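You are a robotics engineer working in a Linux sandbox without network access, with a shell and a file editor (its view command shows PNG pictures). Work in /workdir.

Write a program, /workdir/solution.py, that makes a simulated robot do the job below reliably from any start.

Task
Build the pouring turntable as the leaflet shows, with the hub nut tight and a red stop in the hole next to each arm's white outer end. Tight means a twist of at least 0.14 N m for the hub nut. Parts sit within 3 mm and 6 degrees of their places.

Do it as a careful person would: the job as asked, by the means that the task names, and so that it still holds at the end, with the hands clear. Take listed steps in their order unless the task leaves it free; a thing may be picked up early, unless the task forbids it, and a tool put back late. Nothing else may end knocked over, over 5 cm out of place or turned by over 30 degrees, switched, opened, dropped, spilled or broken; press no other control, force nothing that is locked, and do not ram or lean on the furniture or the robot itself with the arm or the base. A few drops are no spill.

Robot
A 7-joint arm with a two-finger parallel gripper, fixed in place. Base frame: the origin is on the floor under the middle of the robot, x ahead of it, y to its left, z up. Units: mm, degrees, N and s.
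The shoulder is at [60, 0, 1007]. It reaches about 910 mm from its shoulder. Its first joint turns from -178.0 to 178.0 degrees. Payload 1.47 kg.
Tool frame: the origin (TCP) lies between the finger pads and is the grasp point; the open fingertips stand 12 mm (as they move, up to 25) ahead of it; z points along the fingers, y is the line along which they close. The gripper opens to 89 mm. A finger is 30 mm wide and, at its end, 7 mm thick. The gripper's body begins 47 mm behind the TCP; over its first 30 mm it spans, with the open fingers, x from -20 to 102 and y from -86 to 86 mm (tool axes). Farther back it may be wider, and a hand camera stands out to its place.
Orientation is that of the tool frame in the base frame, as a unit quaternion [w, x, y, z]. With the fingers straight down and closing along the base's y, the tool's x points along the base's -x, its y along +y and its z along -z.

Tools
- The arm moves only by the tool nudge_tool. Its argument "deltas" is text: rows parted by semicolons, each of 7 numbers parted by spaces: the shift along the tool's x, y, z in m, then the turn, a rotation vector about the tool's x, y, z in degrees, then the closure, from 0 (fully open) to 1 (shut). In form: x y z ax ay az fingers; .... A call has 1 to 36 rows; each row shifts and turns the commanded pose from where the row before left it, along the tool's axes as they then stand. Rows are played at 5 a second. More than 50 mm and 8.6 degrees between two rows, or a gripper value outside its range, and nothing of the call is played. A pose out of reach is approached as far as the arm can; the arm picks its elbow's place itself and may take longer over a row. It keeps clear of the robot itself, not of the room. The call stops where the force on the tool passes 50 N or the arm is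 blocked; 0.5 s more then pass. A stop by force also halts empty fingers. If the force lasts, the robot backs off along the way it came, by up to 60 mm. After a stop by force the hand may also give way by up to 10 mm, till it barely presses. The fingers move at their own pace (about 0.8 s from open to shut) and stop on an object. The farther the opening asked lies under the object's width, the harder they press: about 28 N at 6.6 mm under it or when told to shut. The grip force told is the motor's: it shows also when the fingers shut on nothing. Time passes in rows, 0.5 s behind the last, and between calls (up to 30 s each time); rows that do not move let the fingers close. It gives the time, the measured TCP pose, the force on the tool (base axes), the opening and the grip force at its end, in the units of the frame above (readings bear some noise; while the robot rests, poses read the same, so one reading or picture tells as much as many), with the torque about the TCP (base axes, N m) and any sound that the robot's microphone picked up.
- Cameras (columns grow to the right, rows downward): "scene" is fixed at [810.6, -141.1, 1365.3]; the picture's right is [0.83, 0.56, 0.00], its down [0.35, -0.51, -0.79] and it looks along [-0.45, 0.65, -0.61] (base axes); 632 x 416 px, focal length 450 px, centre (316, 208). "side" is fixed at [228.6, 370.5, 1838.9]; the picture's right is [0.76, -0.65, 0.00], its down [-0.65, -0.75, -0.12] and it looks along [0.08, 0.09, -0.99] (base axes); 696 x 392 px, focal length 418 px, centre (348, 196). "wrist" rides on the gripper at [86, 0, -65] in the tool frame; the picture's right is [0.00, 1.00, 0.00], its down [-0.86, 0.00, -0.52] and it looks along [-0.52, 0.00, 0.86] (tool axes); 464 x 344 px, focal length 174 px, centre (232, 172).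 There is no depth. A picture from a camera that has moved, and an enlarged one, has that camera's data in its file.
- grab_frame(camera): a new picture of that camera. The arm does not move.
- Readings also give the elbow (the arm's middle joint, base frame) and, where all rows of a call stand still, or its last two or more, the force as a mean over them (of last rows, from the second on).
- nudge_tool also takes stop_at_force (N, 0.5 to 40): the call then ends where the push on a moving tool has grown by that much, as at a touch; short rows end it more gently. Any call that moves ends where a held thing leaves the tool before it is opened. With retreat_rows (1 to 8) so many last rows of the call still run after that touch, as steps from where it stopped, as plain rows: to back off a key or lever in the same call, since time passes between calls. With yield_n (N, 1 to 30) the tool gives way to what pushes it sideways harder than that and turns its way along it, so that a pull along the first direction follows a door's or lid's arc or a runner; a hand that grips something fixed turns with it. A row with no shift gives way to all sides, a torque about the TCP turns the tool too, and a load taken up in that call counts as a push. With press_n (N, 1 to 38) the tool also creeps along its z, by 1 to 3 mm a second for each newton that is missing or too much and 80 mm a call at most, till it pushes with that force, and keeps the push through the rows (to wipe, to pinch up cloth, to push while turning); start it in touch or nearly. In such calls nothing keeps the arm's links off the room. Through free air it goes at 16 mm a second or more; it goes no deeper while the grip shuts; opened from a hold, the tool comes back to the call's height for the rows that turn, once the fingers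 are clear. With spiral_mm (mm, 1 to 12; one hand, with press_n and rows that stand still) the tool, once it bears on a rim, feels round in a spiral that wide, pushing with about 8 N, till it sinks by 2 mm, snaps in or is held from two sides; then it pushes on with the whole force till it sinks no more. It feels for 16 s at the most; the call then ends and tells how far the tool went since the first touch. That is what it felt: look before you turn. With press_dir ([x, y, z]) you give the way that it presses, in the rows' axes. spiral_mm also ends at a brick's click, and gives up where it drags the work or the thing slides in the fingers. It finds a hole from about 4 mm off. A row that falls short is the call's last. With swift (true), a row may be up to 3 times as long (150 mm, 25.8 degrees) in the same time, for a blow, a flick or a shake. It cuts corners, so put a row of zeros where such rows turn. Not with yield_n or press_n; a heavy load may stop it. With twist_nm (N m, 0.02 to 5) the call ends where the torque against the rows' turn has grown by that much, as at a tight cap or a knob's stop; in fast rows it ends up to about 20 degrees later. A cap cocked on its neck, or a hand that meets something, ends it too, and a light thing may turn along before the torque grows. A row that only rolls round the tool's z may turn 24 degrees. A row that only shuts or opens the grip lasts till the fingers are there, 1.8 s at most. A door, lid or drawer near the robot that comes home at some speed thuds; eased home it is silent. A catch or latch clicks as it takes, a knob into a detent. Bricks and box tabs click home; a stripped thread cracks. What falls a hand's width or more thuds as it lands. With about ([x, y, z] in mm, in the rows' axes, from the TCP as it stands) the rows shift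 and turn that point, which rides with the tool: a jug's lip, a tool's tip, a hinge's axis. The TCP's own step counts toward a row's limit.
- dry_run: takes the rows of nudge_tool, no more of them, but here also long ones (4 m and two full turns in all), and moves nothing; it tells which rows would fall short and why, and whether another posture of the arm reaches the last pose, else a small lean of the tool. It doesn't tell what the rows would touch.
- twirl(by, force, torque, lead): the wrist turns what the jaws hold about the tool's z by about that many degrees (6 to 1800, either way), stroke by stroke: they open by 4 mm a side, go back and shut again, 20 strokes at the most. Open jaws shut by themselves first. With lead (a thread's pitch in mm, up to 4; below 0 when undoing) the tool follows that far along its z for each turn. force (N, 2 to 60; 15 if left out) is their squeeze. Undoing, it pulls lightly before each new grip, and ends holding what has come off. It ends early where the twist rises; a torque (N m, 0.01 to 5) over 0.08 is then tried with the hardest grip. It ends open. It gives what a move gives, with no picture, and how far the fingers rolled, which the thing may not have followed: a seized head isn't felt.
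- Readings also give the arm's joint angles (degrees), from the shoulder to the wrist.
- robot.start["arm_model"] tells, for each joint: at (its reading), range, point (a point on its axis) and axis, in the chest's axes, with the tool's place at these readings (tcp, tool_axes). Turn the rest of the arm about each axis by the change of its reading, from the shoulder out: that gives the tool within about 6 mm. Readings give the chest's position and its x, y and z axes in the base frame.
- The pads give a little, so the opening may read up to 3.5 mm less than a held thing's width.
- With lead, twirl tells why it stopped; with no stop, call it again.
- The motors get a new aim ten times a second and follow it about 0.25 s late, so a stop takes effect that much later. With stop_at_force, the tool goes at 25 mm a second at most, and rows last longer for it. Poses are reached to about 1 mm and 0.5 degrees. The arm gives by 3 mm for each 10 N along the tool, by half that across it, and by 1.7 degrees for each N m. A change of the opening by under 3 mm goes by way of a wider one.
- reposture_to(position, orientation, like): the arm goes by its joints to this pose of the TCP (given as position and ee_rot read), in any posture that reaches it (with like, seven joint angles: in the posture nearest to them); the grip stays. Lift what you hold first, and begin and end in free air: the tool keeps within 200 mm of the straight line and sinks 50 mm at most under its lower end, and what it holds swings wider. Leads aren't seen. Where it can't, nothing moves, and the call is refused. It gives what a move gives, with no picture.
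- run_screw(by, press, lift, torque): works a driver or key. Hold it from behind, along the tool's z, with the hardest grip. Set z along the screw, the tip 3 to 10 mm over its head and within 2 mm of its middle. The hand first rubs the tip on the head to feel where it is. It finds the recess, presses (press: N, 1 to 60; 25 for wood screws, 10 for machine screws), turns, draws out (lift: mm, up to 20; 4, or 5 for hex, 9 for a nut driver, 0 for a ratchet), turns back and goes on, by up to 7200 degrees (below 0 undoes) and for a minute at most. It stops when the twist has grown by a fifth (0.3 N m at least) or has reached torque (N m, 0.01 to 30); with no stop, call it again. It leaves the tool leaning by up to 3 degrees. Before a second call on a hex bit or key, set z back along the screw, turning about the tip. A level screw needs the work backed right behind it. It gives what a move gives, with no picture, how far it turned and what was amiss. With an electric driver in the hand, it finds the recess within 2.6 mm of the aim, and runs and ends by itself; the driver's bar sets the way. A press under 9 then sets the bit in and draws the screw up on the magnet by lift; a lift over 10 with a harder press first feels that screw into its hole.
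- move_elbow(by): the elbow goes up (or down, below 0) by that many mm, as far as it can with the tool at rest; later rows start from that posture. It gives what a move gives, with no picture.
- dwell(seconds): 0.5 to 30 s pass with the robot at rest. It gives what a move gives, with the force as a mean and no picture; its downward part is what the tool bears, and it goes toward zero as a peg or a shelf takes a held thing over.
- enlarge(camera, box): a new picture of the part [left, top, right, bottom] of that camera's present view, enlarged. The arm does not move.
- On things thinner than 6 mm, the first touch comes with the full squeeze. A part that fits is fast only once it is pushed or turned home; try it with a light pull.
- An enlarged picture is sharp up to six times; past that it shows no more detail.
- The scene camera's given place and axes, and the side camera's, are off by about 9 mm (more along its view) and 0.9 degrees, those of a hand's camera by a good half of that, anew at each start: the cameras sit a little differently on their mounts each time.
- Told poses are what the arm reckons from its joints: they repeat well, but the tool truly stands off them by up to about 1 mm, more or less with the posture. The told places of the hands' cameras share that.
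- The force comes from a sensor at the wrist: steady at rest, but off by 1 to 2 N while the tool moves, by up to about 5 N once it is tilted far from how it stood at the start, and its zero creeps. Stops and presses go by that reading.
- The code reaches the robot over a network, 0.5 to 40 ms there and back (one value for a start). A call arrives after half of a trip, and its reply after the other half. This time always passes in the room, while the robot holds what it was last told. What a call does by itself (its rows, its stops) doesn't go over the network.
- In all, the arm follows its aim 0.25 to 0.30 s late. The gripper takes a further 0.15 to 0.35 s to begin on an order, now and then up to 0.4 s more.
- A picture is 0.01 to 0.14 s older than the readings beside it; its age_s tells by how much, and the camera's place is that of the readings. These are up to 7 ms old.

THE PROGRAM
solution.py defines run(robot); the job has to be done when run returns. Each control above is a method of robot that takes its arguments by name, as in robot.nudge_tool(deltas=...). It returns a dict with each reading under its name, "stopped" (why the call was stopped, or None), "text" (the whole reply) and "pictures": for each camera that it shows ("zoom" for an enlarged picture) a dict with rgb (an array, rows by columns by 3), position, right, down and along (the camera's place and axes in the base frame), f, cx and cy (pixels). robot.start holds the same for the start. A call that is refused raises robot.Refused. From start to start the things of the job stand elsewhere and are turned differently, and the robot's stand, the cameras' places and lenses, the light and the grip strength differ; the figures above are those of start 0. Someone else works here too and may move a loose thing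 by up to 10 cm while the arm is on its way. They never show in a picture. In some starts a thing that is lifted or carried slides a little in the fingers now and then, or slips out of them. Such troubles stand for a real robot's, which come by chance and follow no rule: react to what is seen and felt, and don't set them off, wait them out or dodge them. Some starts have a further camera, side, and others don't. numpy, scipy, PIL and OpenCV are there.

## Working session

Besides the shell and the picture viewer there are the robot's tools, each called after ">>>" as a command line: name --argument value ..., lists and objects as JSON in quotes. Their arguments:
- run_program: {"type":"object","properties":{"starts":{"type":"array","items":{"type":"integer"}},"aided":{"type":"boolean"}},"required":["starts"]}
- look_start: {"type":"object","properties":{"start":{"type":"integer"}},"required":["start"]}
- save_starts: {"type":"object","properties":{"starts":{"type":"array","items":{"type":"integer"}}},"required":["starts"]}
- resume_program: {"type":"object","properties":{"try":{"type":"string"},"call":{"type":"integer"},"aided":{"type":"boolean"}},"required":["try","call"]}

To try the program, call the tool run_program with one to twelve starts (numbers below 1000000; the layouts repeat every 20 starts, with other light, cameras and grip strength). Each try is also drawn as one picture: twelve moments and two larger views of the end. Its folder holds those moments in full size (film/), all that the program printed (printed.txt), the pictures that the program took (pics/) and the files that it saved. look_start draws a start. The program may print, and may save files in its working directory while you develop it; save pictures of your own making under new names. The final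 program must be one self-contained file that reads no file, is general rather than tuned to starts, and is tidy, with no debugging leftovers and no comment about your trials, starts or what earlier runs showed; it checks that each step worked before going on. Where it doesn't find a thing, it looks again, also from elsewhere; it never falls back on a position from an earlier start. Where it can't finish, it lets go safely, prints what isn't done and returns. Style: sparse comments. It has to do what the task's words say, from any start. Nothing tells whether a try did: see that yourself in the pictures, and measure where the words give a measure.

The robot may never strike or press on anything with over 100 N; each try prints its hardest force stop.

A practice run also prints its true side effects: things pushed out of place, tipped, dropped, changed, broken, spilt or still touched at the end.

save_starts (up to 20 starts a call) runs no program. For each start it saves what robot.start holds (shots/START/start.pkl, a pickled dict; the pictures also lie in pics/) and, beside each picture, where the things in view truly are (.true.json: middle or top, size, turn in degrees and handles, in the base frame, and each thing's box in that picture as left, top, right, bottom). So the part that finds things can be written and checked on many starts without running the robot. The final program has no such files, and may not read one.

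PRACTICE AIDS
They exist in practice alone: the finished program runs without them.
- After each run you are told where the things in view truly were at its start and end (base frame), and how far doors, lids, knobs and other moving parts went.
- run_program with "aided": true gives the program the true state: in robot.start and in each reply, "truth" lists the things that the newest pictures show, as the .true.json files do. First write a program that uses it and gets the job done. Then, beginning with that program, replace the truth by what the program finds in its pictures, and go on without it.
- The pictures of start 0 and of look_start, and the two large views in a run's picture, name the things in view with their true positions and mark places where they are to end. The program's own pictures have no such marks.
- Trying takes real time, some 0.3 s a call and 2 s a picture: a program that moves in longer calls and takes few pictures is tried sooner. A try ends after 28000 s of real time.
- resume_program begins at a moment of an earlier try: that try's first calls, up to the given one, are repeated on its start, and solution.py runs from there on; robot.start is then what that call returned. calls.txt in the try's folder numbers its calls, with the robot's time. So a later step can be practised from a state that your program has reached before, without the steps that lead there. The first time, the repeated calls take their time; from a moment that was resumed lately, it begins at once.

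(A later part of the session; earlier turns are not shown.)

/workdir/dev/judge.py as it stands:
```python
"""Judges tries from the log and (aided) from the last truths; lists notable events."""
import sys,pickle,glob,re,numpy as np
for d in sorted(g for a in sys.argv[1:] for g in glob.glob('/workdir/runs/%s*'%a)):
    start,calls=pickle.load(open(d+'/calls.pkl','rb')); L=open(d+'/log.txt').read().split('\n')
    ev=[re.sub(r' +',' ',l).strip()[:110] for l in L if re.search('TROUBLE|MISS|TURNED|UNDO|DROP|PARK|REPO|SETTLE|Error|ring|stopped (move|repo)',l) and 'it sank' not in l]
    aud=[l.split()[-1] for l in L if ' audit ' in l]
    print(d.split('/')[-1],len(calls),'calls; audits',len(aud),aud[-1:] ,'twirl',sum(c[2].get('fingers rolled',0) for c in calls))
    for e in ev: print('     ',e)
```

```bash
cd /workdir/dev; cat p5_scene.py
```

```text
# ---------------------------------------------------------------- the bench

def find_base(view, height):
    """Places where the base's plate may be; it is known by the dark rim round it."""
    points = grid(Pose(view.pose.p * [1, 1, 0] + height * Z), (-600, -600), (600, 600), 2.0)
    uv = view.pixels(points)
    light = np.log(view.sample(uv).mean(2) + 10)
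    score = np.minimum(ring_mean(light, 74, 81, 2), ring_mean(light, 96, 104, 2)) - ring_mean(light, 85, 91, 2)
    reach = np.hypot(*np.moveaxis(points - SHOULDER, -1, 0)[:2])
    return [points[s] for s in peaks(score * (view.margin(uv) > 15) * (reach > 300) * (reach < 850), 0.1, 50, 2)]


def find_board(view, base):
    """The board's frame; the camera's colour cast is taken from its grey."""
    origin = base - PLATE_HEIGHT * Z
    guess = best_turn(BOARD, Pose(origin), [view], bearing(base) - 90 + np.arange(-80, 80, 0.5))
    board = fit(BOARD, guess, [view], (0.1, 0.1, 0.1, 0.01, 0.01, 2), spans=(8, 4))[0]
    grey = view.sample(view.pixels(grid(board, BOARD_LOW + 30, BOARD_HIGH - 30, 15))).reshape(-1, 3) + 1
    view.camera.gain /= np.median(grey / grey.mean(1, keepdims=True), 0)
    return Pose(origin, rot(heading(board.R[:, 0]) * Z))


class Bench:
    """What is known of the board and of the parts that lie about or have been fitted."""
    LOW, HIGH = np.array([-560.0, -250.0]), np.array([560.0, 185.0])

    def __init__(self, board):
        self.board, self.loose, self.clutter = board, [], board.p
        self.wanted_gap = 1.0
        self.base = Seat(BASE, None, board + PLATE_HEIGHT * Z)
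        self.base.filled = True
        self.cage = Seat(CAGE, self.base, Pose(0 * Z))
        self.platter = Seat(PLATTER, self.base, Pose(2 * BALL.radius * Z, rot(45 * Z)))
        arms = [Seat(BEAM, self.platter, Pose(83 * level(a) + 8 * Z, rot(a * Z))) for a in range(0, 360, 90)]
        self.seats = [self.base, self.cage, *(Seat(BALL, self.cage, Pose(ring)) for ring in CAGE.rings),
                      self.platter, Seat(NUT, self.platter, Pose(30.3 * Z)),
                      *arms, *(Seat(STOP, arm, Pose([40, 0, 2])) for arm in arms)]
        self.rim = block((*BOARD_LOW, -4), (*BOARD_HIGH, 0), 3, top=False)

    @property
    def plate(self):
        return self.base.pose

    @property
    def fitted(self):
        return [seat for seat in self.seats if seat.filled]

    @property
    def free(self):
        return [seat for seat in self.seats if not seat.filled]

    def known(self, kind):
        return [part for part in self.loose if part.kind is kind and part.share > kind.least_share]

    def follow(self, root, pose):
        """Takes over where the cage or the platter is; the base may have slid under it."""
        self.base.offset += (pose.p - self.plate.p) * [1, 1, 0]
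        root.offset = Pose(root.offset.p, rot(heading(pose.R[:, 0] @ self.plate.R) * Z))

    def ground(self, points, inset=0.0):
        """The height of the table, the board or the turntable's top under points."""
        q, radius = self.board.inv(points)[..., :2], norm((points - self.plate.p)[..., :2])
        flat = self.board.p[2] - BOARD_THICKNESS * ((q < BOARD_LOW + inset) | (q > BOARD_HIGH - inset)).any(-1)
        return np.where(radius < 92 - inset, self.platter.pose.p[2] + 8 if self.platter.filled else self.plate.p[2], flat)

    def lift(self, body):
        return (body[:, 2] - self.ground(body, 2)).min()

    def supports(self, view, point, rise):
        """Heights of what a thing may rest on that is seen towards point, rise above its foot."""
        levels = (self.board.p[2] - BOARD_THICKNESS, self.board.p[2], float(self.ground(self.plate.p)))
        near = circle(0 * Z, 14, 6)[:, :3]
        return [z for z in levels if z in self.ground(view.at_height(point, z + rise) + near)] or levels[1:2]

    def overhead(self, point):
        """The fitted parts that can hide a thing at this point from above."""
        return [seat for seat in self.fitted if seat.root is self.platter and seat.pose.p[2] > point[2] + 8]

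    def spot(self, kind, views, low, high):
        """Rough poses of what looks like this kind within a rectangle of the board's frame."""
        points = grid(self.board + kind.seen_at * Z, low, high, CELL)
        colours, known = colours_at(views, points)
        scores = kind.scores(colours)
        score = scores.max(0) * cv2.erode(known.astype(np.uint8), np.ones((9, 9), np.uint8))
        taken = [p.body for p in self.fitted if p.kind in (kind, PLATTER) and (p.kind is kind or kind is HOLDER)]
        taken = [views[0].at_height(body, points[0, 0, 2]) for body in taken + [self.plate(Z * np.c_[0:61:5])]]
        spots = []
        for y, x in peaks(score, kind.least_score, min(1.5 * kind.radius, 22 if kind is BEAM else 120) / CELL, 24):
            point = points[y, x]
            if min(np.hypot(*(body - point).T[:2]).min() for body in taken) > 7 - 7 * (kind in (CAGE, PLATTER)):
                if any(view.shows(point[None])[0] for view in views) and len(spots) < kind.count + 3:
                    pose = Pose(point - kind.seen_at * Z, self.board.R @ rot(kind.turns[scores[:, y, x].argmax()] * Z))
                    spots.append((pose, score[y, x]))
                    taken.append(pose(kind.body))
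        return spots

    def measure(self, kind, spot, views):
        """A spotted part, with its pose fitted to the pictures; it was spotted in the first."""
        def best(guesses, slack, spans, most_lift):
            fits = (fit(kind, guess, views, slack, spans=spans, front=self.overhead(guess(kind.middle))) for guess in guesses)
            return sorted(fits, key=lambda f: 0.3 * (not -3.5 < self.lift(f[0](kind.body)) < most_lift) - f[1])[:3]

        def placed(rise, R):
            return [Pose(views[0].at_height(seen, z + rise + kind.seen_at) - kind.seen_at * R[:, 2], R)
                    for z in self.supports(views[0], seen, kind.seen_at)]

        seen, loose = spot(kind.seen_at * Z), (10, 10, 12, 12, 12, 10)
        slacks = [np.multiply(kind.slack, [1, 1, 0.03, 0.1, 0.1, 1]), kind.slack][:len(views)]
        guesses = [guess for pose in placed(0, spot.R) for guess in kind.guesses(pose, views)]
        guesses = [pose for slack in slacks for pose, _ in best(guesses, slack, (5, 2.5), 3.5)]
        pose, share = best(guesses, slacks[-1], (2.5, 1.5, 0.8, 0.5), 3.5)[0]
        if share < 0.8 and kind.props:
            guesses = [pose for rise in (6, 24) for turn in kind.props for pose in placed(rise, spot.R @ rot(turn))]
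            guesses = [guess for pose, _ in best(guesses, loose, (16, 10, 6, 3), 25) for guess in kind.guesses(pose, views)]
            guesses += [part.pose for part in self.known(kind) if norm((part.middle - seen)[:2]) < kind.radius / 2]
            other, more = best(guesses, loose, (5, 2.5, 1.5, 0.8, 0.5), 25)[0]
            if more > share + 0.1:
                pose, share = other, more
        lift, middle = self.lift(pose(kind.body)), pose(kind.middle)
        if abs(lift) < 3.5:
            pose += views[0].at_height(middle, middle[2] - lift) - middle
        return Part(kind, pose, share)

    def scan(self, tiles, others=(), centre=None, half=0.0):
        """Renews the loose parts, all or those round a centre, from tiles of one view and other views."""
        low, high = self.LOW, self.HIGH
        spans = (8, 5, 3, 1.5) if centre is None else (3, 1.5)
        board, share = fit(BOARD, self.board, [*tiles, *others], (0.5, 0.5, 0.01, 0.001, 0.001, 0.3), spans=spans)
        if share > 0.45:
            self.board = board
        if centre is not None:
            middle = self.board.inv(centre)[:2]
            low, high = np.maximum(low, middle - half - 30), np.minimum(high, middle + half + 30)
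        for kind in KINDS:
            found = []
            for group, rest in ((tiles, others), (others, tiles)):
                wanted = group and any(seat.kind is kind for seat in self.free) or kind is HOLDER and group is tiles
                for pose, score in self.spot(kind, group, low, high) if wanted else ():
                    if all(norm((p.middle - pose.p)[:2]) > 12 for p in found):
                        tile = max(group, key=lambda view: view.margin(view.pixels(pose.p)) / view.f)
                        part = self.measure(kind, pose, [tile, *rest])
                        twin = any(p.kind is kind and norm(p.middle - part.middle) < 12 for p in found + self.fitted)
                        if not twin and (part.share > kind.least_share or score > 0.8 and group is tiles):
                            found.append(part)
            kept = [p for p in self.loose if p.kind is not kind or (
                centre is not None and abs(self.board.inv(p.middle)[:2] - middle).max() > half - kind.radius / 2
                and all(norm(p.middle - q.middle) > 15 for q in found))]
            self.loose = kept + found
        if centre is None:
            points = grid(self.board, BOARD_LOW, BOARD_HIGH, 2)
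            points = points[ring_mean(hue_mask(colours_at(tiles, points)[0], 0, 999, 0.16, 2), 0, 12, 2) > 0.12]
            self.clutter = points[cKDTree(self.obstacles()[:, :2]).query(points[:, :2])[0] > 20]

    def others(self, part):
        return [other for other in self.loose if part is None or other.pose is not part.pose]

    def obstacles(self, but=None):
        return np.vstack([self.board(self.rim)] + [part.body for part in self.others(but) + self.fitted])

    def parkings(self, part):
        """Poses at a free, flat place in easy reach in which a part can be set down and gripped anew."""
        kind = part.kind
        places = grid(self.board, BOARD_LOW + 50, BOARD_HIGH - 50, 10).reshape(-1, 3)
        room = cKDTree(np.vstack([self.obstacles(but=part), self.clutter])[:, :2]).query(places[:, :2])[0]
        room = np.minimum(room, norm((places - self.plate.p)[:, :2]) - 140)
        cost = abs(norm((places - SHOULDER)[:, :2]) - 540) + norm(places - part.middle) / 3
        place = places[np.argmin(cost - 30 * room.clip(None, max(kind.radius + 5, 55)))]
        aside = bearing(place) + np.copysign(90, wrap(bearing(place) - bearing(self.plate.p)))
        turns = [rot((aside + yaw) * Z) @ rot(rest) for rest in kind.rests for yaw in range(0, 360, 45)]
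        poses = [Pose(place - (R @ kind.middle) * [1, 1, 0] - (kind.body @ R[2]).min() * Z, R) for R in turns]
        return [part.pose] if kind.radius > room.max() else poses

    def in_the_way(self, part):
        """Whether a loose part lies on the turntable, or could hardly be gripped once the platter is on."""
        reach = norm((part.body - self.plate.p)[:, :2]).min()
        if part.kind in (BALL, HOLDER) or part.share <= part.kind.least_share or reach > 135:
            return False
        if reach < 85 or part.middle[2] > self.plate.p[2] + 15:
            return True
        if part.kind is PLATTER or self.free[:1] != [self.platter]:
            return False
        self.platter.filled = True
        cost = min(plan_grasp(self, part, pose)[0] for pose in self.parkings(part)[::8])
        self.platter.filled = False
        note("  hemmed", part.kind.name, cost)
        return cost > 1.5

    def way_out(self, part, tool):
        """The shortest level shift that brings a gripped part out from under the turntable."""
        above = [seat.body for seat in self.overhead(part.middle)]
        if above:
            roof, points = cKDTree(np.vstack(above)[:, :2]), self.obstacles(but=part)
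            shifts = [length * level(yaw) for length in range(0, 61, 5) for yaw in range(0, 360 if length else 1, 20)]
            for shift in shifts:
                if roof.query((part.body + shift)[:, :2])[0].min() > 4:
                    body, hand = part.body + shift + 3 * Z, Pose.stack([tool + shift + 3 * Z])
                    if not shift.any() or (cKDTree(points).query(body)[0].min() > 2
                                           and self.clearance(hand, points, part.kind.width, part.kind.width) > 0):
                        return shift
        return 0 * Z

    def clearance(self, tools, points, width, opening):
        """The least gaps round hands that shut from opening to width: to points, the ground and the leaflet."""
        boxes, gaps = hand_boxes(opening), np.full(len(tools.p), 8.0)
        boxes[:2, 0, 1], boxes[0, 1, 2] = width / 2, fingertip(width)
        for (low, high), spare in zip(boxes, (0, 0, 1, 2, 3, 5, 6, 8, 10)):
            box = tools(corners(low, high))
            q = self.board.inv(box)
            room = np.minimum(box[..., 2] - self.ground(box), 170 + 0.3 * q[..., 2] - q[..., 1])
            gaps = np.minimum(gaps, room.min(1) - spare)
            free = gaps > 0
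            if not free.any():
                break
            near = (points > box[free].min((0, 1)) - spare - 8) & (points < box[free].max((0, 1)) + spare + 8)
            if near.all(1).any():
                q = tools[free].inv(points[near.all(1)])
                q[..., 1] = abs(q[..., 1])
                gaps[free] = np.minimum(gaps[free], norm(np.maximum(low - q, q - high).clip(0)).min(1) - spare)
        return gaps


# ---------------------------------------------------------------- choosing a grasp

BACK = 40.0


def pose_cost(tools):
    tilt, hard = between(tools.axis, -Z), strain(tools)
    cost = 0.15 * (tilt / 30) ** 2 + 1.5 * hard ** 2 + 0.05 * (wrap(heading(tools.R[..., 0]) - bearing(tools.p)) / 90) ** 2
    return np.where((tilt < 62) & (hard < 1), cost, np.inf)


def with_gaps(bench, tools, costs, points, width, opening, bound):
    """The costs of poses with those of their tight gaps added; infinite from the bound on."""
    total, worth = np.full(len(costs), np.inf), costs < bound
    if worth.any():
        gaps = bench.clearance(tools[worth], points, width, opening)
        total[worth] = costs[worth] + np.where(gaps > 0.3, np.exp((1 - gaps.clip(0) / bench.wanted_gap) / 1.1), np.inf)
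    return total


def seatings(kind, seat):
    """The poses in which a part may be let go at its seat, and their costs."""
    poses = seat @ kind.turned_by(kind.seat_rolls)
    rises = np.repeat(kind.rises, len(poses.p))
    return poses[np.tile(np.arange(len(poses.p)), len(kind.rises))] + rises[:, None] * Z, 0.1 * rises


def best_seating(bench, kind, grasp, seat):
    poses, costs = seatings(kind, seat)
    tools = poses @ grasp
    costs = with_gaps(bench, tools, costs + pose_cost(tools), bench.obstacles(), kind.width, kind.width + RELEASE, np.inf)
    return poses[costs.argmin()] if costs.min() < np.inf else None


def unseen(bench, part, tools):
    """For each tool pose, whether the turntable would hide the part from the approaching camera."""
    cover = [seat.body for seat in bench.overhead(part.middle) if norm(part.middle - bench.plate.p) < 230]
    if not cover:
        return False
    sight = unit((tools @ Pose(-BACK * Z) @ CAMERA).p - part.middle)
    points = part.middle + np.arange(15, 90, 6)[:, None] * sight[..., None, :]
    return (cKDTree(np.vstack(cover)).query(points, distance_upper_bound=7)[0] < 7).any(-1)


def plan_grasp(bench, part, seat, axial=False):
    """The cheapest (cost, grasp, opening) that takes the part from where it is to the seat."""
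    kind, points, best = part.kind, bench.obstacles(but=part), (np.inf, None, None)
    rolls = np.array(kind.rolls, float)
    if kind.round and between(part.pose.axis, Z) < 8:
        rolls += heading(bench.board.R[:, 0]) - heading(part.pose.R[:, 0])
    (holds, hold_costs), turns, (poses, rise_costs) = kind.holds, kind.turned_by(rolls), seatings(kind, seat)
    if axial:
        hold_costs = hold_costs + np.where((between(holds.axis, -Z) < 1) & (norm(holds.p[:, :2]) < 1), 0, np.inf)
    if len(kind.seat_rolls) < len(kind.rolls):
        holds, hold_costs = (turns[:, None] @ holds).flat, np.tile(hold_costs, len(rolls))
        turns = kind.turned_by([0])
    grasps, places = turns @ holds[:, None], poses @ holds[:, None]
    picks = part.pose @ grasps
    pick_costs, place_costs = pose_cost(picks) + hold_costs[:, None], pose_cost(places) + rise_costs
    pick_costs += 1.5 * unseen(bench, part, picks)
    least = pick_costs.min(1) + place_costs.min(1)
    points = points[(norm(points - part.middle) < 230) | (norm(points - seat.p) < 230)]
    around = np.vstack([points, part.pose(kind.body[norm(kind.body[:, :2]) > 19 if kind in (CAGE, PLATTER) else []])])
    for k in np.argsort(least):
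        if least[k] + 0.02 >= best[0]:
            break
        placing = None
        for play, extra in ((13, 0), (7, 0.25), (4, 1.0)):
            costs = with_gaps(bench, picks[k], pick_costs[k] + extra, around, kind.width, kind.width + play,
                              best[0] - place_costs[k].min())
            if costs.min() < np.inf and placing is None:
                placing = with_gaps(bench, places[k], place_costs[k], points, kind.width, kind.width + RELEASE,
                                    best[0] - pick_costs[k].min()).min()
            if placing is not None and costs.min() + placing < best[0]:
                best = (costs.min() + placing, grasps[k, costs.argmin()], kind.width + play)
    return best


def plan_shove(bench, part):
    """The longest clear run of the shut fingers that pushes an arm lengthwise, but not towards the table's edge."""
    points, runs = bench.obstacles(but=part), []
    for side, tilt, turn in product((0, 5, -5, 10, -10), (0, 20, 40, 55), (0, 180)):
        yaw = heading(part.pose.R[:, 0]) + turn
        height = part.body[:, 2].min() + 3 + 15.5 * np.sin(np.radians(tilt))
        start = Pose([*part.middle[:2], height], rot(yaw * Z))(np.array([-74, side, 0]))
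        run = Pose.stack([Pose(start + s * level(yaw), tool_turn(yaw, tilt)) for s in range(0, 81, 10)])
        run = run @ Pose(-fingertip(0) * Z)
        clear = (pose_cost(run) < np.inf) & (bench.clearance(run, points, 0, 0) > 0)
        clear &= bench.board.inv(run.p + 120 * level(yaw))[:, 1] > BOARD_LOW[1] - 20
        runs.append([run[k] for k in range(np.cumprod(clear).sum())])
    return max(runs, key=len)
```

```bash
cd /workdir/dev; cat p6_job.py
```

```text
# ---------------------------------------------------------------- the job

TRAVEL = 130.0
TIGHT, PITCH, THREAD_TURN = 0.25, 1.25, 1500


def look_pose(target, yaw, tilt, distance):
    """The tool's pose that puts the target in the middle of the picture."""
    R = tool_turn(yaw, tilt)
    return pulled_in(Pose(target - distance * R @ CAMERA.axis - R @ CAMERA.p, R))


def over(point, yaw, height):
    """The tool's pose that puts the camera so high over a point."""
    R = tool_turn(yaw, np.interp(norm((point - SHOULDER)[:2]), (400, 650, 830), (8, 20, 38)))
    return pulled_in(Pose(point + height * Z - R @ CAMERA.p, R))


class Job:
    def __init__(self, robot):
        self.robot, self.arm = robot, Arm(robot)
        self.camera = Camera(robot, self.arm)
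        self.bench, self.height = None, 900.0
        self.held, self.grasp = None, None
        self.unsure, self.tried = False, []

    def go(self, tool):
        if self.held:
            stopped = self.arm.travel(tool, self.low_way(tool), 26)
        else:
            stopped = self.arm.travel(tool, lambda pose: raised(pose, self.height), 40)
        if stopped:
            raise Trouble("a move was cut short: %s" % stopped)

    def low_way(self, goal):
        """A part is carried just clear of the others, and away from the table's edge."""
        board, plate, ends = self.bench.board, self.bench.plate, np.array([self.arm.tool.p, goal.p])
        load = np.vstack([self.grasp.inv(self.held.kind.body)] + [corners(*box) for box in hand_boxes(self.arm.opening)])

        def bend(pose):
            depth = min(-50, *(board.inv(ends)[:, 1] + norm((ends - pose.p)[:, :2])))
            pose += max(0, depth - board.inv(pose.p)[1]) * board.R[:, 1]
            floor = board.p[2] + np.interp(norm((pose(load) - plate.p)[:, :2]), (155, 210), (100, 48))
            return pose + max(0, *(floor - pose(load)[:, 2])) * Z

        return bend

    # ------------------------------------------------------------ looking

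    def find_bench(self):
        scene, arm, camera = self.robot.start["pictures"]["scene"], self.arm, self.camera
        ahead = bearing(scene["position"] + scene["along"] * (750 - scene["position"][2]) / scene["along"][2])
        for yaw in wrap(ahead + np.array([0, -45, -90, -20, 45, 90])).clip(-150, 150):
            self.go(Pose((SHOULDER + 470 * level(yaw)) * [1, 1, 0] + 1100 * Z, tool_turn(yaw, 31)))
            first = camera.take()
            for base in find_base(first, 760):
                camera.mount, views, fingers = Pose([0, 0, 0]), [camera.take(base, 110)], []
                if calibrate(camera, views, [], base)[1] < 0.7:
                    continue
                for turn, tilt in ((95, 0), (0, 22), (-95, 0)):
                    self.go(look_pose(base, bearing(base) + turn, tilt, 240 + tilt))
                    views.append(camera.take(base, 105))
                    fingers.append(camera.take(arm.tool(5 * Z), 45))
                base, share = calibrate(camera, views, fingers, base)
                note("calibrated", base, share, camera.mount.p)
                if share > 0.7:
                    self.bench = Bench(find_board(first, base))
                    self.height = self.bench.board.p[2] + TRAVEL
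                    return
                break
        raise Trouble("the base was not found")

    def survey(self):
        board = self.bench.board
        self.arm.set_opening(MAX_OPENING)
        R = board.R @ tool_turn(90, 20)
        self.go(pulled_in(Pose(board(np.array([0, -70, 450])) - R @ CAMERA.p, R)))
        self.bench.scan([self.camera.take(board(np.array([u, v, 0])), 140) for u in (-350, 0, 350) for v in (50, -130)])
        note("survey", self.bench)

    def inspect(self, point, half=100.0):
        """Renews what is known round a point, from two sides."""
        point = np.array([*point[:2], self.bench.board.p[2]])
        self.arm.set_opening(MAX_OPENING)
        yaw, views = bearing(point), []
        side = level(yaw + 90) * np.copysign(110, wrap(bearing(self.bench.plate.p) - yaw))
        for shift in (side, 0 * side):
            self.go(over(point + shift, yaw, 245))
            views.append(self.camera.take(point + 10 * Z, half + 15))
        self.bench.scan(views[1:], views[:1], point, half)
        note("inspect", self.bench, point)

    def tries(self, part):
        return sum(norm(part.middle - place) < 12 for place in self.tried)

    def search(self, kind):
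        """The loose parts of a kind; if none looks promising, the bench is looked over, at last from near by."""
        def lacking():
            return all(self.tries(part) > 2 for part in bench.known(kind))

        bench = self.bench
        if lacking():
            self.survey()
        if kind is STOP and not bench.known(kind):
            self.turn_platter(45)
        for u, v in ((0, -130), (0, 60), (230, -150), (430, -150), (430, 60), (220, 60),
                     (-220, 60), (-430, 60), (-430, -150), (-230, -150)):
            if lacking():
                self.inspect(bench.board(np.array([u, v, 0])), 125)
        if not bench.known(kind):
            raise Trouble("no loose %s was found" % kind.name)
        return bench.known(kind)

    def track(self, root, views, reach=0, front=()):
        """The pictured pose of the cage or the platter, which may have turned by up to reach."""
        arms = [seat.offset for seat in self.bench.fitted if seat.kind is BEAM]
        kind = Deck(arms) if root.kind is PLATTER else CAGE
        guess = best_turn(kind, root.pose, views, np.arange(-reach, reach + 1))
        pose, share = fit(kind, guess, views, (1.5, 1.5, 0.3, 0.02, 0.02, 3), front=front)
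        note("track", kind.name, share, pose.p - root.pose.p, rotvec(pose.R @ root.pose.R.T)[2], _err(root.kind, pose, True), views[0])
        if share < 0.35:
            raise Trouble("the %s is not where it was" % kind.name)
        self.bench.follow(root, pose)
        return pose

    def find_again(self):
        """Finds the turntable, in case it has been shifted."""
        bench = self.bench
        top = bench.platter if bench.platter.filled else bench.base
        self.arm.set_opening(MAX_OPENING)
        self.go(over(top.pose.p, bearing(top.pose.p), 300))
        view = self.camera.take(top.pose.p, 210)
        guesses = (top.pose + [x, y, 0] for x, y in product(range(-105, 106, 15), repeat=2))
        pose, share = max((fit(top.kind, guess, [view], (10, 10, 0.1, 0.02, 0.02, 0.02), spans=(10, 5, 2))
                           for guess in guesses), key=lambda f: f[1])
        note("AGAIN", share, pose.p - top.pose.p, view)
        if share > 0.3 and norm(pose.p - top.pose.p) > 3:
            bench.base.offset += (pose.p - top.pose.p) * [1, 1, 0]

    # ------------------------------------------------------------ taking a part

    def choose(self, seats):
        """A part and a seat that it can be brought to; the farthest seats go first."""
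        parts = sorted(self.search(seats[0].kind), key=lambda part: self.tries(part) - part.share)
        seats = sorted(seats, key=lambda seat: -norm((seat.pose.p - SHOULDER)[:2]))
        best = (np.inf, parts[0], seats[0])
        for seat in seats:
            for part in parts:
                if best[0] > 1.2 and self.tries(part) == self.tries(parts[0]):
                    best = min(best, (plan_grasp(self.bench, part, seat.goal)[0], part, seat), key=lambda b: b[0])
            if best[0] < np.inf:
                break
        return best[1:]

    def look_at(self, part):
        """The part, freshly measured from near by."""
        self.tried.append(part.middle)
        self.inspect(part.middle, max(100, part.kind.radius + 40))
        near = [p for p in self.bench.known(part.kind) if norm((p.middle - part.middle)[:2]) < 25]
        if not near:
            raise Trouble("the %s is no longer there" % part.kind.name)
        return min(near, key=lambda p: norm(p.middle - part.middle))

    def take(self, part, goal, axial=False):
        """Grips a part so that it can be brought to goal, and lifts it; False if there is no such grasp."""
        arm, kind = self.arm, part.kind
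        cost, grasp, opening = plan_grasp(self.bench, part, goal, axial)
        if grasp is None:
            return False
        note("plan", kind.name, cost, opening, grasp.inv(kind.grip), between(grasp.axis, -Z), posture(part.pose @ grasp))
        arm.set_opening(opening)
        self.go(part.pose @ grasp @ Pose(-BACK * Z))
        view = self.camera.take(part.middle, kind.radius + 14)
        slack = np.array(kind.slack) * [0.4, 0.4, 0.05, 0.1, 0.1, 0.5]
        pose, share = fit(kind, part.pose, [view], slack, front=self.bench.overhead(part.middle))
        note("pregrasp", kind.name, share, pose.p - part.pose.p, rotvec(pose.R @ part.pose.R.T), view)
        if unseen(self.bench, part, part.pose @ grasp):
            pose = part.pose
        elif share < 0.42 or norm(pose(kind.middle) - part.middle) > 5:
            raise Trouble("the %s has moved" % kind.name)
        tool = view.command(pose @ grasp)
        arm.move(tool @ Pose(-0.75 * BACK * Z))
        arm.move(tool, step=4, stop_at_force=5)
        if not alike(arm.tool, tool, 3, 3):
            arm.move(tool @ Pose(-BACK * Z))
            self.bench.wanted_gap += 1
            raise Trouble("the fingers met something by the %s" % kind.name)
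        arm.grip(0)
        note("gripped", arm.opening, arm.force)
        self.bench.loose = self.bench.others(part)
        if kind is BALL:
            grasp = turned_about(kind.middle, tool_turn(0) @ grasp.R.T) @ grasp
        self.held, self.grasp, self.bench.wanted_gap = part, grasp, 1.0
        if not self.holds():
            self.let_go(-tool.axis)
            raise Trouble("the grip missed the %s" % kind.name)
        shift = self.bench.way_out(part, tool)
        if shift.any(): note("WAY OUT", shift)
        clear = arm.tool + shift + 3 * Z
        if arm.play(line(arm.tool, arm.tool + 3 * Z) + line(arm.tool + 3 * Z, clear, 8) * int(shift.any())
                    + line(clear, clear + 22 * Z, 8)):
            raise Trouble("the %s did not come up" % kind.name)
        return True

    def holds(self):
        return self.held is not None and -5 < self.arm.opening - self.held.kind.width < 2.5

    def let_go(self, away=Z):
        self.arm.grip(self.held.kind.width + RELEASE)
        self.held = None
        self.arm.move(self.arm.tool + BACK * away, step=10, rest=2)

    def park(self):
        """Sets the held part down, if need be where it lay."""
        part, bench = self.held, self.bench
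        goals = (best_seating(bench, part.kind, self.grasp, pose) for pose in bench.parkings(part))
        tool = next(filter(None, goals), part.pose) @ self.grasp
        note("PARK", tool.p, between(tool.axis, -Z), between((tool @ self.grasp.inv).axis, Z))
        self.go(tool + 25 * Z)
        self.arm.move(tool + 8 * Z, step=8)
        self.arm.move(tool + -8 * Z, step=1.5, rest=0, stop_at_force=2.5)
        note("  down", self.arm.tool.p - tool.p, self.arm.force)
        self.let_go(-tool.axis)
        self.inspect(tool.p, max(100, part.kind.radius + 40))

    # ------------------------------------------------------------ fitting it

    def in_hand(self):
        """Renews the grasp from a picture of the held part, and gives that picture."""
        kind, grasp = self.held.kind, self.grasp
        view = self.camera.take((self.arm.tool @ grasp.inv)(kind.middle), kind.radius + 14)
        slack = (4, 0.4, 4, 1, 8, 1) if kind is not BALL else (4, 0.4, 4, 0.01, 0.01, 0.01)
        pose, share = max((fit(kind, view.tool @ grasp.inv, [view], slack, view.tool.R, spans)
                           for spans in ((2, 1, 0.5, 0.3), (8, 5, 3, 2, 1, 0.5, 0.3))), key=lambda f: f[1])
        note("inhand", kind.name, share, (view.tool.inv @ pose)(kind.middle) - grasp.inv(kind.middle), rotvec(view.tool.R.T @ pose.R @ grasp.R), view)
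        if share < 0.8 * kind.least_share or not self.holds():
            raise Trouble("the %s has slipped in the fingers" % kind.name)
        shift = pose(kind.middle) - (view.tool @ grasp.inv)(kind.middle)
        if kind.round and norm(shift) < 2.5:
            # One picture tells the distance of a small part less well than the grip does.
            sight = unit(pose(kind.middle) - view.pose.p)
            pose += -dot(shift, sight) * sight
        self.grasp = pose.inv @ view.tool
        return view

    def line_up(self, seat):
        """Holds the part over its seat; gives the tool's pose that seats it."""
        arm, kind = self.arm, seat.kind
        for _ in range(4):
            goal = best_seating(self.bench, kind, self.grasp, seat.goal)
            if goal is None:
                break
            hover = goal @ self.grasp + (kind.entry + 14) * Z
            if alike(hover, arm.tool, 20, 12):
                arm.move(hover, step=8, rest=2)
            else:
                self.go(hover)
            goal, view = seat.parent.pose.inv @ goal, self.in_hand()
            parent = self.find_parent(seat, [Part(kind, view.tool @ self.grasp.inv)])
            tool = view.command(parent @ goal @ self.grasp)
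            if kind is NUT and (between(tool.axis, -Z) > 3 or norm(self.grasp.p[:2]) > 2.5):
                break
            if alike(tool + (arm.tool.p - tool.p) * Z, arm.tool, 4, 3):
                return tool
        raise Trouble("the %s cannot be seated as it is held" % kind.name)

    def find_parent(self, seat, front):
        """The pose of the part that bears a seat, from a new picture; the platter hides the base."""
        kind, near = seat.parent.kind, seat.parent.pose
        if seat.kind is PLATTER:
            return near
        view = self.camera.take(seat.pose.p, 45 if kind is BEAM else 110)
        if kind in (CAGE, PLATTER):
            return self.track(seat.root, [view], 0, front)
        pose, share = fit(kind, near, [view], (1.5, 1.5, 0.3, 0.02, 0.02, 3), front=front * (kind is BEAM))
        note("  parent", kind.name, share, pose.p - near.p, rotvec(pose.R @ near.R.T)[2], view)
        if share < 0.35:
            raise Trouble("the %s is not where it was" % kind.name)
        return pose

    def lower(self, kind, tool):
        """Feels the part down into its seat, and tells whether it got there."""
        arm = self.arm
        arm.move(tool + (kind.entry + 4) * Z, step=8, rest=1)
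        stopped = arm.move(tool + -kind.sink * Z, step=2.5, rest=0, stop_at_force=kind.touch)
        note("lower", arm.tool.p - tool.p, arm.force, (stopped or "")[:30])
        if kind is NUT:
            arm.play([], rest=3, press_n=10, press_dir=(-tool.R[2]).tolist(), spiral_mm=3)
            note("spiral", arm.tool.p - tool.p, arm.force)
        off = arm.tool.p - tool.p
        return self.holds() and off[2] < (2 if kind is NUT else 3.5) and norm(off[:2]) < 4.5

    def insert(self, seat):
        for shift in 1.5 * np.array([0 * Z, 0 * Z, Y, -Y, X, -X]):
            if self.lower(seat.kind, self.line_up(seat) + seat.pose.R @ shift):
                break
            note("MISS")
            self.arm.move(self.arm.tool + 12 * Z, step=4)
            if not self.holds():
                raise Trouble("the %s has slipped out" % seat.kind.name)
        else:
            raise Trouble("the %s does not go into its seat" % seat.kind.name)
        if seat is seat.root:
            self.bench.follow(seat, self.arm.tool @ self.grasp.inv)
        if seat.kind is NUT:
            self.tighten()
        self.let_go()
        seat.filled = True
        view = self.camera.take(seat.middle, max(seat.kind.radius + 14, 60))
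        if not self.sits(seat, self.track(seat.root, [view], 8), [view]):
            self.audit()

    def tighten(self):
        """Runs the nut down till it is tight; one that binds early or never is taken off again."""
        rolled = 0
        for _ in range(6):
            reply = self.arm.read(self.robot.twirl(by=1800, force=15, torque=TIGHT, lead=PITCH))
            rolled += reply["fingers rolled"]
            note("twirl", self.arm.tool.p, reply["text"].split("fingers rolled")[-1].replace("\n", " "))
            if "torque" in (reply["stopped"] or ""):
                if rolled > THREAD_TURN:
                    return
                break
        for _ in range(3):
            if not self.holds():
                reply = self.arm.read(self.robot.twirl(by=-1800, force=15, torque=2 * TIGHT, lead=-PITCH))
                note("UNDO", self.arm.tool.p, self.arm.opening, reply["text"].split("fingers rolled")[-1].replace("\n", " "))
        raise Trouble("the hub nut does not run down tight")

    def turn_platter(self, angle):
        """Turns the platter by one of its arms, to uncover what stands beneath them."""
        arm, bench, self.unsure = self.arm, self.bench, True
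        self.look_over()
        holds = Pose.stack([seat.pose @ Pose([-18, 0, 5], tool_turn(turn)) @ Pose(-fingertip(30) * Z)
                            for seat in bench.fitted if seat.kind is BEAM for turn in (0, 180)])
        paths = [turned_about(bench.plate.p, rot(turn * Z)) @ holds for turn in np.linspace(0, angle, 10)]
        k = (pose_cost(paths[0]) + pose_cost(paths[-1])).argmin()
        arm.set_opening(31)
        self.go(holds[k] + BACK * Z)
        arm.move(holds[k], step=4, stop_at_force=5)
        if alike(arm.tool, holds[k], 3, 3):
            arm.play([path[k] for path in paths[1:]], rest=3, stop_at_force=10)
        note("TURNED", arm.tool.p - paths[-1][k].p, arm.force)
        arm.move(arm.tool + BACK * Z, step=10)
        bench.follow(bench.platter, turned_about(bench.plate.p, rot(angle * Z)) @ bench.platter.pose)
        self.audit()
        self.unsure = False

    def shove(self, part):
        run = plan_shove(self.bench, part)
        note("SHOVE", len(run))
        if len(run) > 2:
            self.arm.set_opening(0)
            self.go(run[0] @ Pose(-BACK * Z))
            self.arm.move(run[0], step=4, stop_at_force=5)
            if alike(self.arm.tool, run[0], 3, 3):
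                self.arm.move(run[-1], step=4, stop_at_force=6)
            note("  shoved", self.arm.tool.p - run[0].p, self.arm.force)
            self.arm.move(self.arm.tool @ Pose(-BACK * Z), step=10)
            self.inspect(part.middle, 150)

    def settle(self, seat):
        """Presses an arm that has tipped flat again, between its pins."""
        point, yaw = seat.pose(np.array([-24, 0, 14])), heading(seat.pose.R[:, 0])
        tools = Pose.stack([Pose(point, tool_turn(yaw + turn, tilt)) for turn in (0, 180) for tilt in (0, 10, 20)])
        tool = tools[pose_cost(tools).argmin()] @ Pose(-fingertip(0) * Z)
        self.arm.set_opening(0)
        self.go(tool + BACK * Z)
        self.arm.move(tool + -3 * Z, step=2.5, stop_at_force=8)
        note("SETTLE", self.arm.tool.p - tool.p)
        self.arm.move(tool + BACK * Z)

    # ------------------------------------------------------------ checking the work

    def sits(self, seat, root, views):
        """Whether the pictures, in which the cage or the platter has the pose root, show a part in its seat."""
        kind, near = seat.kind, root @ seat.root.pose.inv @ seat.pose
        if seat is seat.root:
            return True
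        if kind is BALL:
            return BALL.in_ring(near.p, views)
        pose, share = fit(kind, near, views, (2, 2, 2, 4, 4, 3))
        off, tilt = pose(kind.middle) - near(kind.middle), between(pose.axis, Z)
        if seat.filled or share > .3: note("  sits", kind.name, share, pose(kind.middle) - near(kind.middle), tilt, views[0])
        return bool(share > kind.least_share and max(norm(off[:2]), abs(off[2])) < 3 and tilt < (7 if kind is STOP else 3.5))

    def look_over(self):
        """The seats of the turntable whose parts are seen from two sides; the platter hides the cage."""
        bench, views = self.bench, []
        root = bench.platter if bench.platter.filled else bench.cage
        self.arm.set_opening(MAX_OPENING)
        for turn in (90, -90):
            self.go(look_pose(root.middle, bearing(root.middle) + turn, -10, 235))
            views.append(self.camera.take(root.middle, 120 if root is bench.platter else 75))
        pose = self.track(root, views, 44 if root is bench.platter else 29)
        return [seat for seat in bench.seats if (self.sits(seat, pose, views) if seat.root is root else seat.filled)]

    def audit(self):
        """Renews which seats are filled."""
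        bench, filled = self.bench, self.look_over()
        tipped = [seat for seat in bench.fitted if seat.kind is BEAM and seat not in filled]
        for seat in tipped:
            self.settle(seat)
        if tipped:
            filled = self.look_over()
        lost = any(seat not in filled for seat in bench.fitted)
        for seat in bench.seats:
            seat.filled = seat in filled
        note("audit", "".join("x" if s.filled else "." for s in bench.seats))
        bench.loose = [p for p in bench.loose if all(norm(p.middle - seat.middle) > 8 for seat in filled)]
        if lost:
            self.inspect(bench.plate.p, 140)

    def recover(self):
        """Frees the hand after a trouble, and looks at what may have changed."""
        if self.holds():
            self.park()
        elif self.held:
            self.held = None
            self.survey()
        self.clear_way()
        if self.unsure:
            self.unsure = False
            self.find_again()
            if self.bench.cage.filled:
                self.audit()

    def move_aside(self, part):
        """Sets a part down where it can be gripped better; failing that, makes room round it."""
        bench = self.bench
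        ways = [part, Part(EDGEWISE, part.pose)] if part.kind is BEAM else [part]
        if any(self.take(way, pose) for way in ways for pose in bench.parkings(way)):
            return self.park()
        out = bench.platter.pose.inv(part.middle)[:2]
        angle = wrap(heading(out) - 45, 90)
        if norm(out) < 220 and abs(angle) > 8 and any(seat.kind is BEAM for seat in bench.fitted):
            self.turn_platter(angle)
        elif part.kind is BEAM:
            self.shove(part)
        raise Trouble("there is no grasp on the %s" % part.kind.name)

    def clear_way(self):
        for part in list(self.bench.loose):
            if self.tries(part) < 2 and self.bench.in_the_way(part):
                self.move_aside(self.look_at(part))

    def step(self):
        """Fits the next part, or makes ready for that."""
        bench = self.bench
        kind = bench.free[0].kind
        self.clear_way()
        seats = [seat for seat in bench.free if seat.kind is kind]
        part, seat = self.choose(seats)
        part = self.look_at(part)
        if kind is NUT and between(part.pose.axis, Z) > 8 or not self.take(part, seat.goal, axial=kind is NUT):
            return self.move_aside(part)
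        self.unsure = True
        self.insert(seat)
        if kind not in (CAGE, PLATTER) and all(seat.filled for seat in seats):
            self.audit()
        self.unsure = False

    def build(self):
        """Fills the seats in the leaflet's order, as long as there is progress."""
        self.find_bench()
        self.survey()
        trouble, most, tries = None, 0, 0
        while trouble or self.bench.free:
            if len(self.bench.fitted) > most:
                most, tries = len(self.bench.fitted), 0
            tries += 1
            if tries > 16:
                raise trouble or Trouble("there is no progress")
            try:
                if trouble:
                    self.recover()
                    trouble = None
                else:
                    self.step()
            except (Trouble, self.robot.Refused) as error:
                note("TROUBLE", error)
                trouble = error

    def give_up(self, trouble):
        missing = [seat.kind.name for seat in self.bench.free] if self.bench else ["everything"]
        print("Not done: %s. Still to be fitted: %s." % (trouble, ", ".join(missing)))
        with suppress(Trouble, self.robot.Refused):
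            if self.holds():
                self.park()
            self.arm.move(pulled_in(raised(self.arm.tool, self.height)))


def run(robot):
    job = Job(robot)
    try:
        job.build()
    except (Trouble, robot.Refused) as trouble:
        job.give_up(trouble)
```

```bash
cd /workdir/dev; cat spy.py; cat hook2.py ev.py ev.sh j.sh; (nohup python hook2.py 017_start22 017_start24 017_start30 017_start36 017_start39 017_start21 017_start27 017_start28 > /tmp/hook017.log 2>&1 &) ; ls scans
```

```text
# ================================================================ DEV ONLY
import pickle as _pk, time as _t, traceback as _tb, os as _os
np.set_printoptions(precision=1, suppress=True, linewidth=250)
_spy = None
_NAME={'ball cage':'cage','steel ball':'ball','turntable platter':'platter','turntable arm':'arm','canvas stop':'stop'}
def _err(kind, pose, yaw=False):
    T=[t for t in (_spy.truth or []) if _NAME.get(t['name'])==kind.name]
    if not T: return ''
    mid=pose({'stop':17,'platter':15,'cage':8}.get(kind.name,kind.middle[2])*Z)
    t=min(T,key=lambda t:norm(mid-t['centre']))
    if yaw: return 'yaw_err %.1f'%wrap(heading(pose.R[:,0])-t['yaw'],60 if kind is CAGE else 90)
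    return 'e%.0f'%norm(mid-t['centre'])+(' t%d/%d'%(between(pose.axis,Z),t['tilt']) if t['tilt'] or between(pose.axis,Z)>4 else '')
def _fmt(a):
    if isinstance(a,float) or isinstance(a,np.floating): return '%.2f'%a
    if isinstance(a,View): return '<pic %d>'%a.number
    if isinstance(a,Bench): return ' '.join('%s:%d(%s)'%(p.kind.name[:4],100*p.share,_err(p.kind,p.pose) or 't%d z%.0f'%(between(p.pose.axis,Z),p.pose.p[2]-a.board.p[2])) for p in a.loose if p.kind is not HOLDER and not getattr(p,'told',0) and not setattr(p,'told',1))
    if isinstance(a,tuple): return str(np.array(a))
    return str(a)
def note(*a):
    line='%3d %4.0f '%(len(_spy.calls),_spy.clock)+' '.join(_fmt(x) for x in a)
    if _spy.log: 
        with open(_spy.log,'a') as f: print(line,file=f)
    else: print(line)
_vi=View.__init__
def _vinit(s,c,p): _vi(s,c,p); s.number=len(_spy.calls) if _spy else 0
View.__init__=_vinit
class Spy:
    def __init__(s, robot, log='log.txt', past=None, start=None):
        s.r=robot; s.start=start or robot.start; s.Refused=robot.Refused; s.calls=[]; s.truth=s.start.get('truth'); s.clock=0; s.log=log; s.past=past or []
        s.drop=None; s.rng=np.random.default_rng(int(s.start['pictures']['wrist']['rgb'].sum())); s.drops={}
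    def dropped(s,kw):
        rows=[r.split() for r in kw['deltas'].split(';')]; k=int(s.rng.uniform(0,DROP_SPAN)*max(1,len(rows)-6)); w=s.drop; s.drop=None
        rows=rows[:k+4]
        for r in rows[k:]: r[6]='%.3f'%(1-(w+14)/89)
        s.r.nudge_tool(deltas=';'.join(' '.join(r) for r in rows))
        rep=s.r.nudge_tool(deltas='0 0 0 0 0 0 %.3f'%(1-(w+14)/89)); rep['stopped']='INJECTED at row %d: left the tool'%k; rep['opening']=0.0
        return rep
    def __getattr__(s, name):
        def call(**kw):
            if len(s.calls)<len(s.past):
                n,k,rep=s.past[len(s.calls)]
                if n!=name: raise RuntimeError('replay differs at %d: %s / %s'%(len(s.calls)+1,n,name))
            elif name=='nudge_tool' and s.drop: rep=s.dropped(kw)
            else: rep=getattr(s.r,name)(**kw)
            s.calls.append((name,kw,rep)); s.truth=rep.get('truth',s.truth) if rep.get('pictures') else s.truth; s.clock=rep.get('clock',s.clock)
            if rep.get('stopped') and 'stop_at_force' not in kw: note('  stopped',name,rep['stopped'])
            return rep
        return call
def _load(run, n=None):
    from PIL import Image
    start,calls=_pk.load(open('/workdir/runs/%s/calls.pkl'%run,'rb'))
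    import glob
    files=iter(sorted((f for f in glob.glob('/workdir/runs/%s/pics/*.png'%run) if '/000_' not in f),key=lambda f:int(f.split('/')[-1].split('_')[0])))
    for k,(name,kw,rep) in enumerate(calls[:n]):
        for c,p in rep.get('pictures',{}).items(): p['rgb']=np.array(Image.open(next(files)).convert('RGB'))
    return start,calls[:n]
DROPS={'cage':(.6,1),'platter':(.6,1),'hub nut':(.7,1),'arm':(.5,3),'stop':(.5,3)}
DROP_SPAN=1.0
_go=Job.go
def _goo(s,tool):
    if s.held and len(_spy.calls)>=len(_spy.past):
        n=s.held.kind.name; p,most=DROPS.get(n,(0,0))
        if _spy.rng.random()<p and _spy.drops.get(n,0)<most: _spy.drop=s.held.kind.width; _spy.drops[n]=_spy.drops.get(n,0)+1
    return _go(s,tool)
Job.go=_goo
_run=run
RESUME=None
def run(robot):
    global _spy
    _spy=Spy(robot)
    if RESUME:
        start,past=_load(*RESUME); _spy=Spy(robot,past=past,start=start)
    try: _run(_spy); print(_verdict())
    except Exception: note(_tb.format_exc()); print(_tb.format_exc()[-600:])
    for name,kw,rep in _spy.calls:
        for p in rep.get('pictures',{}).values(): p.pop('rgb',None)
    _pk.dump((_spy.start,_spy.calls),open('calls.pkl','wb'))

def _verdict():
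    T=[rep['truth'] for n,kw,rep in _spy.calls if rep.get('pictures') and 'truth' in rep][-2:]
    return ''
"""Pickles every scan of replayed tries: scans/RUN.pkl"""
import sys,pickle,os,numpy as np,off,S
os.makedirs('scans',exist_ok=True)
def pv(v): return dict(rgb=v.rgb.astype(np.uint8),told=(v.told.p,v.told.R),f=v.f,centre=v.centre,opening=v.opening,reading=(v.reading.p,v.reading.R),number=v.number)
def state(b): return dict(board=(b.board.p,b.board.R),base=(b.base.offset.p,b.base.offset.R),cage=(b.cage.offset.p,b.cage.offset.R),platter=(b.platter.offset.p,b.platter.offset.R),
    filled=[s.filled for s in b.seats],loose=[(p.kind.name,p.pose.p,p.pose.R,p.share) for p in b.loose],clutter=b.clutter)
scan=S.Bench.scan
for run in sys.argv[1:]:
    out=[]
    def hooked(self,tiles,others=(),centre=None,half=0.0):
        c=tiles[0].camera
        rec=dict(state=state(self),tiles=[pv(v) for v in tiles],others=[pv(v) for v in others],centre=centre,half=half,mount=(c.mount.p,c.mount.R),gain=c.gain.copy(),truth=S._spy.truth)
        scan(self,tiles,others,centre,half); rec['after']=state(self); out.append(rec)
    S.Bench.scan=hooked
    off.play(run,log='/tmp/off_%s.txt'%run)
    pickle.dump(out,open('scans/%s.pkl'%run,'wb')); print(run,len(out),flush=True)
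"""Re-runs saved scans with the present code and compares with the truth. ev.py [kinds=ball,stop] RUNPREFIX.."""
import sys,glob,pickle,types,time,numpy as np
sys.path.insert(0,'/workdir')
import S
from S import *
from mont import mont
from off import draw
S.note=lambda *a:None
KIND={k.name:k for k in KINDS}
def mkview(d,cam):
    v=View.__new__(View); v.camera=cam; v.rgb=d['rgb'].astype(np.float32); v.told=Pose(*d['told']); v.tool=v.told@CAMERA.inv
    v.f,v.centre,v.opening,v.reading,v.number=d['f'],d['centre'],d['opening'],Pose(*d['reading']),d['number']; return v
def mkbench(s):
    b=Bench(Pose(*s['board'])); b.base.offset=Pose(*s['base']); b.cage.offset=Pose(*s['cage']); b.platter.offset=Pose(*s['platter'])
    for seat,f in zip(b.seats,s['filled']): seat.filled=f
    b.loose=[Part(KIND[n],Pose(p,R),sh) for n,p,R,sh in s['loose']]; b.clutter=s['clutter']; return b
def scans(*prefixes):
    for f in sorted(g for a in prefixes for g in glob.glob('/workdir/dev/scans/%s*.pkl'%a)):
        for r in pickle.load(open(f,'rb')):
            cam=types.SimpleNamespace(mount=Pose(*r['mount']),gain=r['gain'])
            r=types.SimpleNamespace(**r); r.run=f.split('/')[-1][:-4]
            r.tiles=[mkview(d,cam) for d in r.tiles]; r.others=[mkview(d,cam) for d in r.others]; r.bench=mkbench(r.state); r.n=r.tiles[-1].number
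            yield r
def mid(p): return p.pose({'stop':17,'platter':15,'cage':8}.get(p.kind.name,p.kind.middle[2])*Z)
def compare(r,kinds):
    b=r.bench; old=list(b.loose); b.scan(r.tiles,r.others,r.centre,r.half); out=[]; n=0
    new=[p for p in b.loose if p not in old and p.kind.name in kinds and p.share>p.kind.least_share]
    T=[t for t in r.truth if S._NAME.get(t['name']) in kinds]
    for t in T:
        c=np.array(t['centre']); name=S._NAME[t['name']]
        if norm((c-b.plate.p)[:2])<(140 if c[2]>785 else 80 if c[2]>765 else 0): continue
        inside=r.centre is None or abs(b.board.inv(c)-b.board.inv(r.centre))[:2].max()<r.half-KIND[name].radius/2
        P=[p for p in new if p.kind.name==name and norm(mid(p)-c)<25]
        n+=inside
        if not P:
            if inside: out.append(('MISS',name,b.board.inv(c),c))
            continue
        p=min(P,key=lambda p:norm(mid(p)-c)); new.remove(p); e=norm(mid(p)-c); dt=0 if name=='ball' else abs(between(p.pose.axis,Z)-t['tilt'])
        if inside and (e>(4 if r.others else 6) or dt>(7 if r.others else 15)): out.append(('err %.0f t%.0f/%d sh%.2f'%(e,between(p.pose.axis,Z),t['tilt'],p.share),name,b.board.inv(c),c))
    out+=[('FALSE %.2f'%p.share,p.kind.name,b.board.inv(p.middle),p.middle) for p in new if p.kind not in (NUT,HOLDER)]
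    return n,out
if __name__=='__main__':
    kinds=sys.argv[1].split(','); S.KINDS=[k for k in KINDS if k.name in kinds]; total=0; t0=time.time(); crops=[]
    for r in scans(*sys.argv[2:]):
        n,out=compare(r,kinds); total+=n
        for what,name,q,c in out:
            print(r.run[4:],r.n,'insp' if r.others else 'surv',what,name,q.round())
            v=max(r.tiles,key=lambda v:v.margin(v.pixels(c))/v.f); u=v.pixels(c); h=32*v.f/norm(v.pose.p-c)
            im=cv2.warpAffine((255*(v.rgb/255)**.75).astype(np.uint8),np.array([[60/h,0,60-u[0]*60/h],[0,60/h,60-u[1]*60/h]]),(120,120),flags=cv2.INTER_CUBIC)
            cv2.putText(im,'%s %d %s'%(r.run[9:],r.n,what[:4]),(2,11),0,0.4,(255,255,0),1); crops.append(im)
    print(total,'things',len(crops),'faults %.0f s'%(time.time()-t0))
    if crops:
        crops=crops[:80]+[0*crops[0]]*(-len(crops[:80])%10); cv2.imwrite('/tmp/m.png',np.vstack([np.hstack(crops[i:i+10]) for i in range(0,len(crops),10)])[...,::-1])
#!/bin/bash
# ev.sh RUN from to
awk -v a=${2:-0} -v b=${3:-99999} '$1>=a && $1<=b' ../runs/$1/log.txt | grep -E "TROUBLE|PARK|MISS|SETTLE|TURNED|SHOVE|shoved|WAY OUT|UNDO|REPOS|Traceback|Error|stopped " | sed 's/a move was cut short: //; s/TROUBLE/T/' | cut -c1-100 | awk '{k=$0; sub(/^ *[0-9]+ +[0-9]+ /,"",k); if(k==p){n++} else {if(n)print "        x"n+1; n=0; print}; p=k} END{if(n)print "        x"n+1}'
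#!/bin/sh
python3 judge.py "$@" | grep -v " ring " | awk '{k=$0; sub(/^ *[0-9]+ [0-9]+ /,"",k); if(k==p){n++} else {if(n)print "        x"n+1; n=0; print}; p=k}' | cut -c1-120
013_start0.pkl
013_start10.pkl
013_start3.pkl
013_start4.pkl
013_start5.pkl
013_start6.pkl
013_start7.pkl
013_start9.pkl
014_start0.pkl
014_start11.pkl
014_start12.pkl
014_start13.pkl
014_start18.pkl
014_start9.pkl
015_start15.pkl
015_start17.pkl
015_start19.pkl
015_start5.pkl
016_start21.pkl
016_start22.pkl
016_start24.pkl
016_start27.pkl
016_start28.pkl
016_start30.pkl
016_start36.pkl
016_start39.pkl
```

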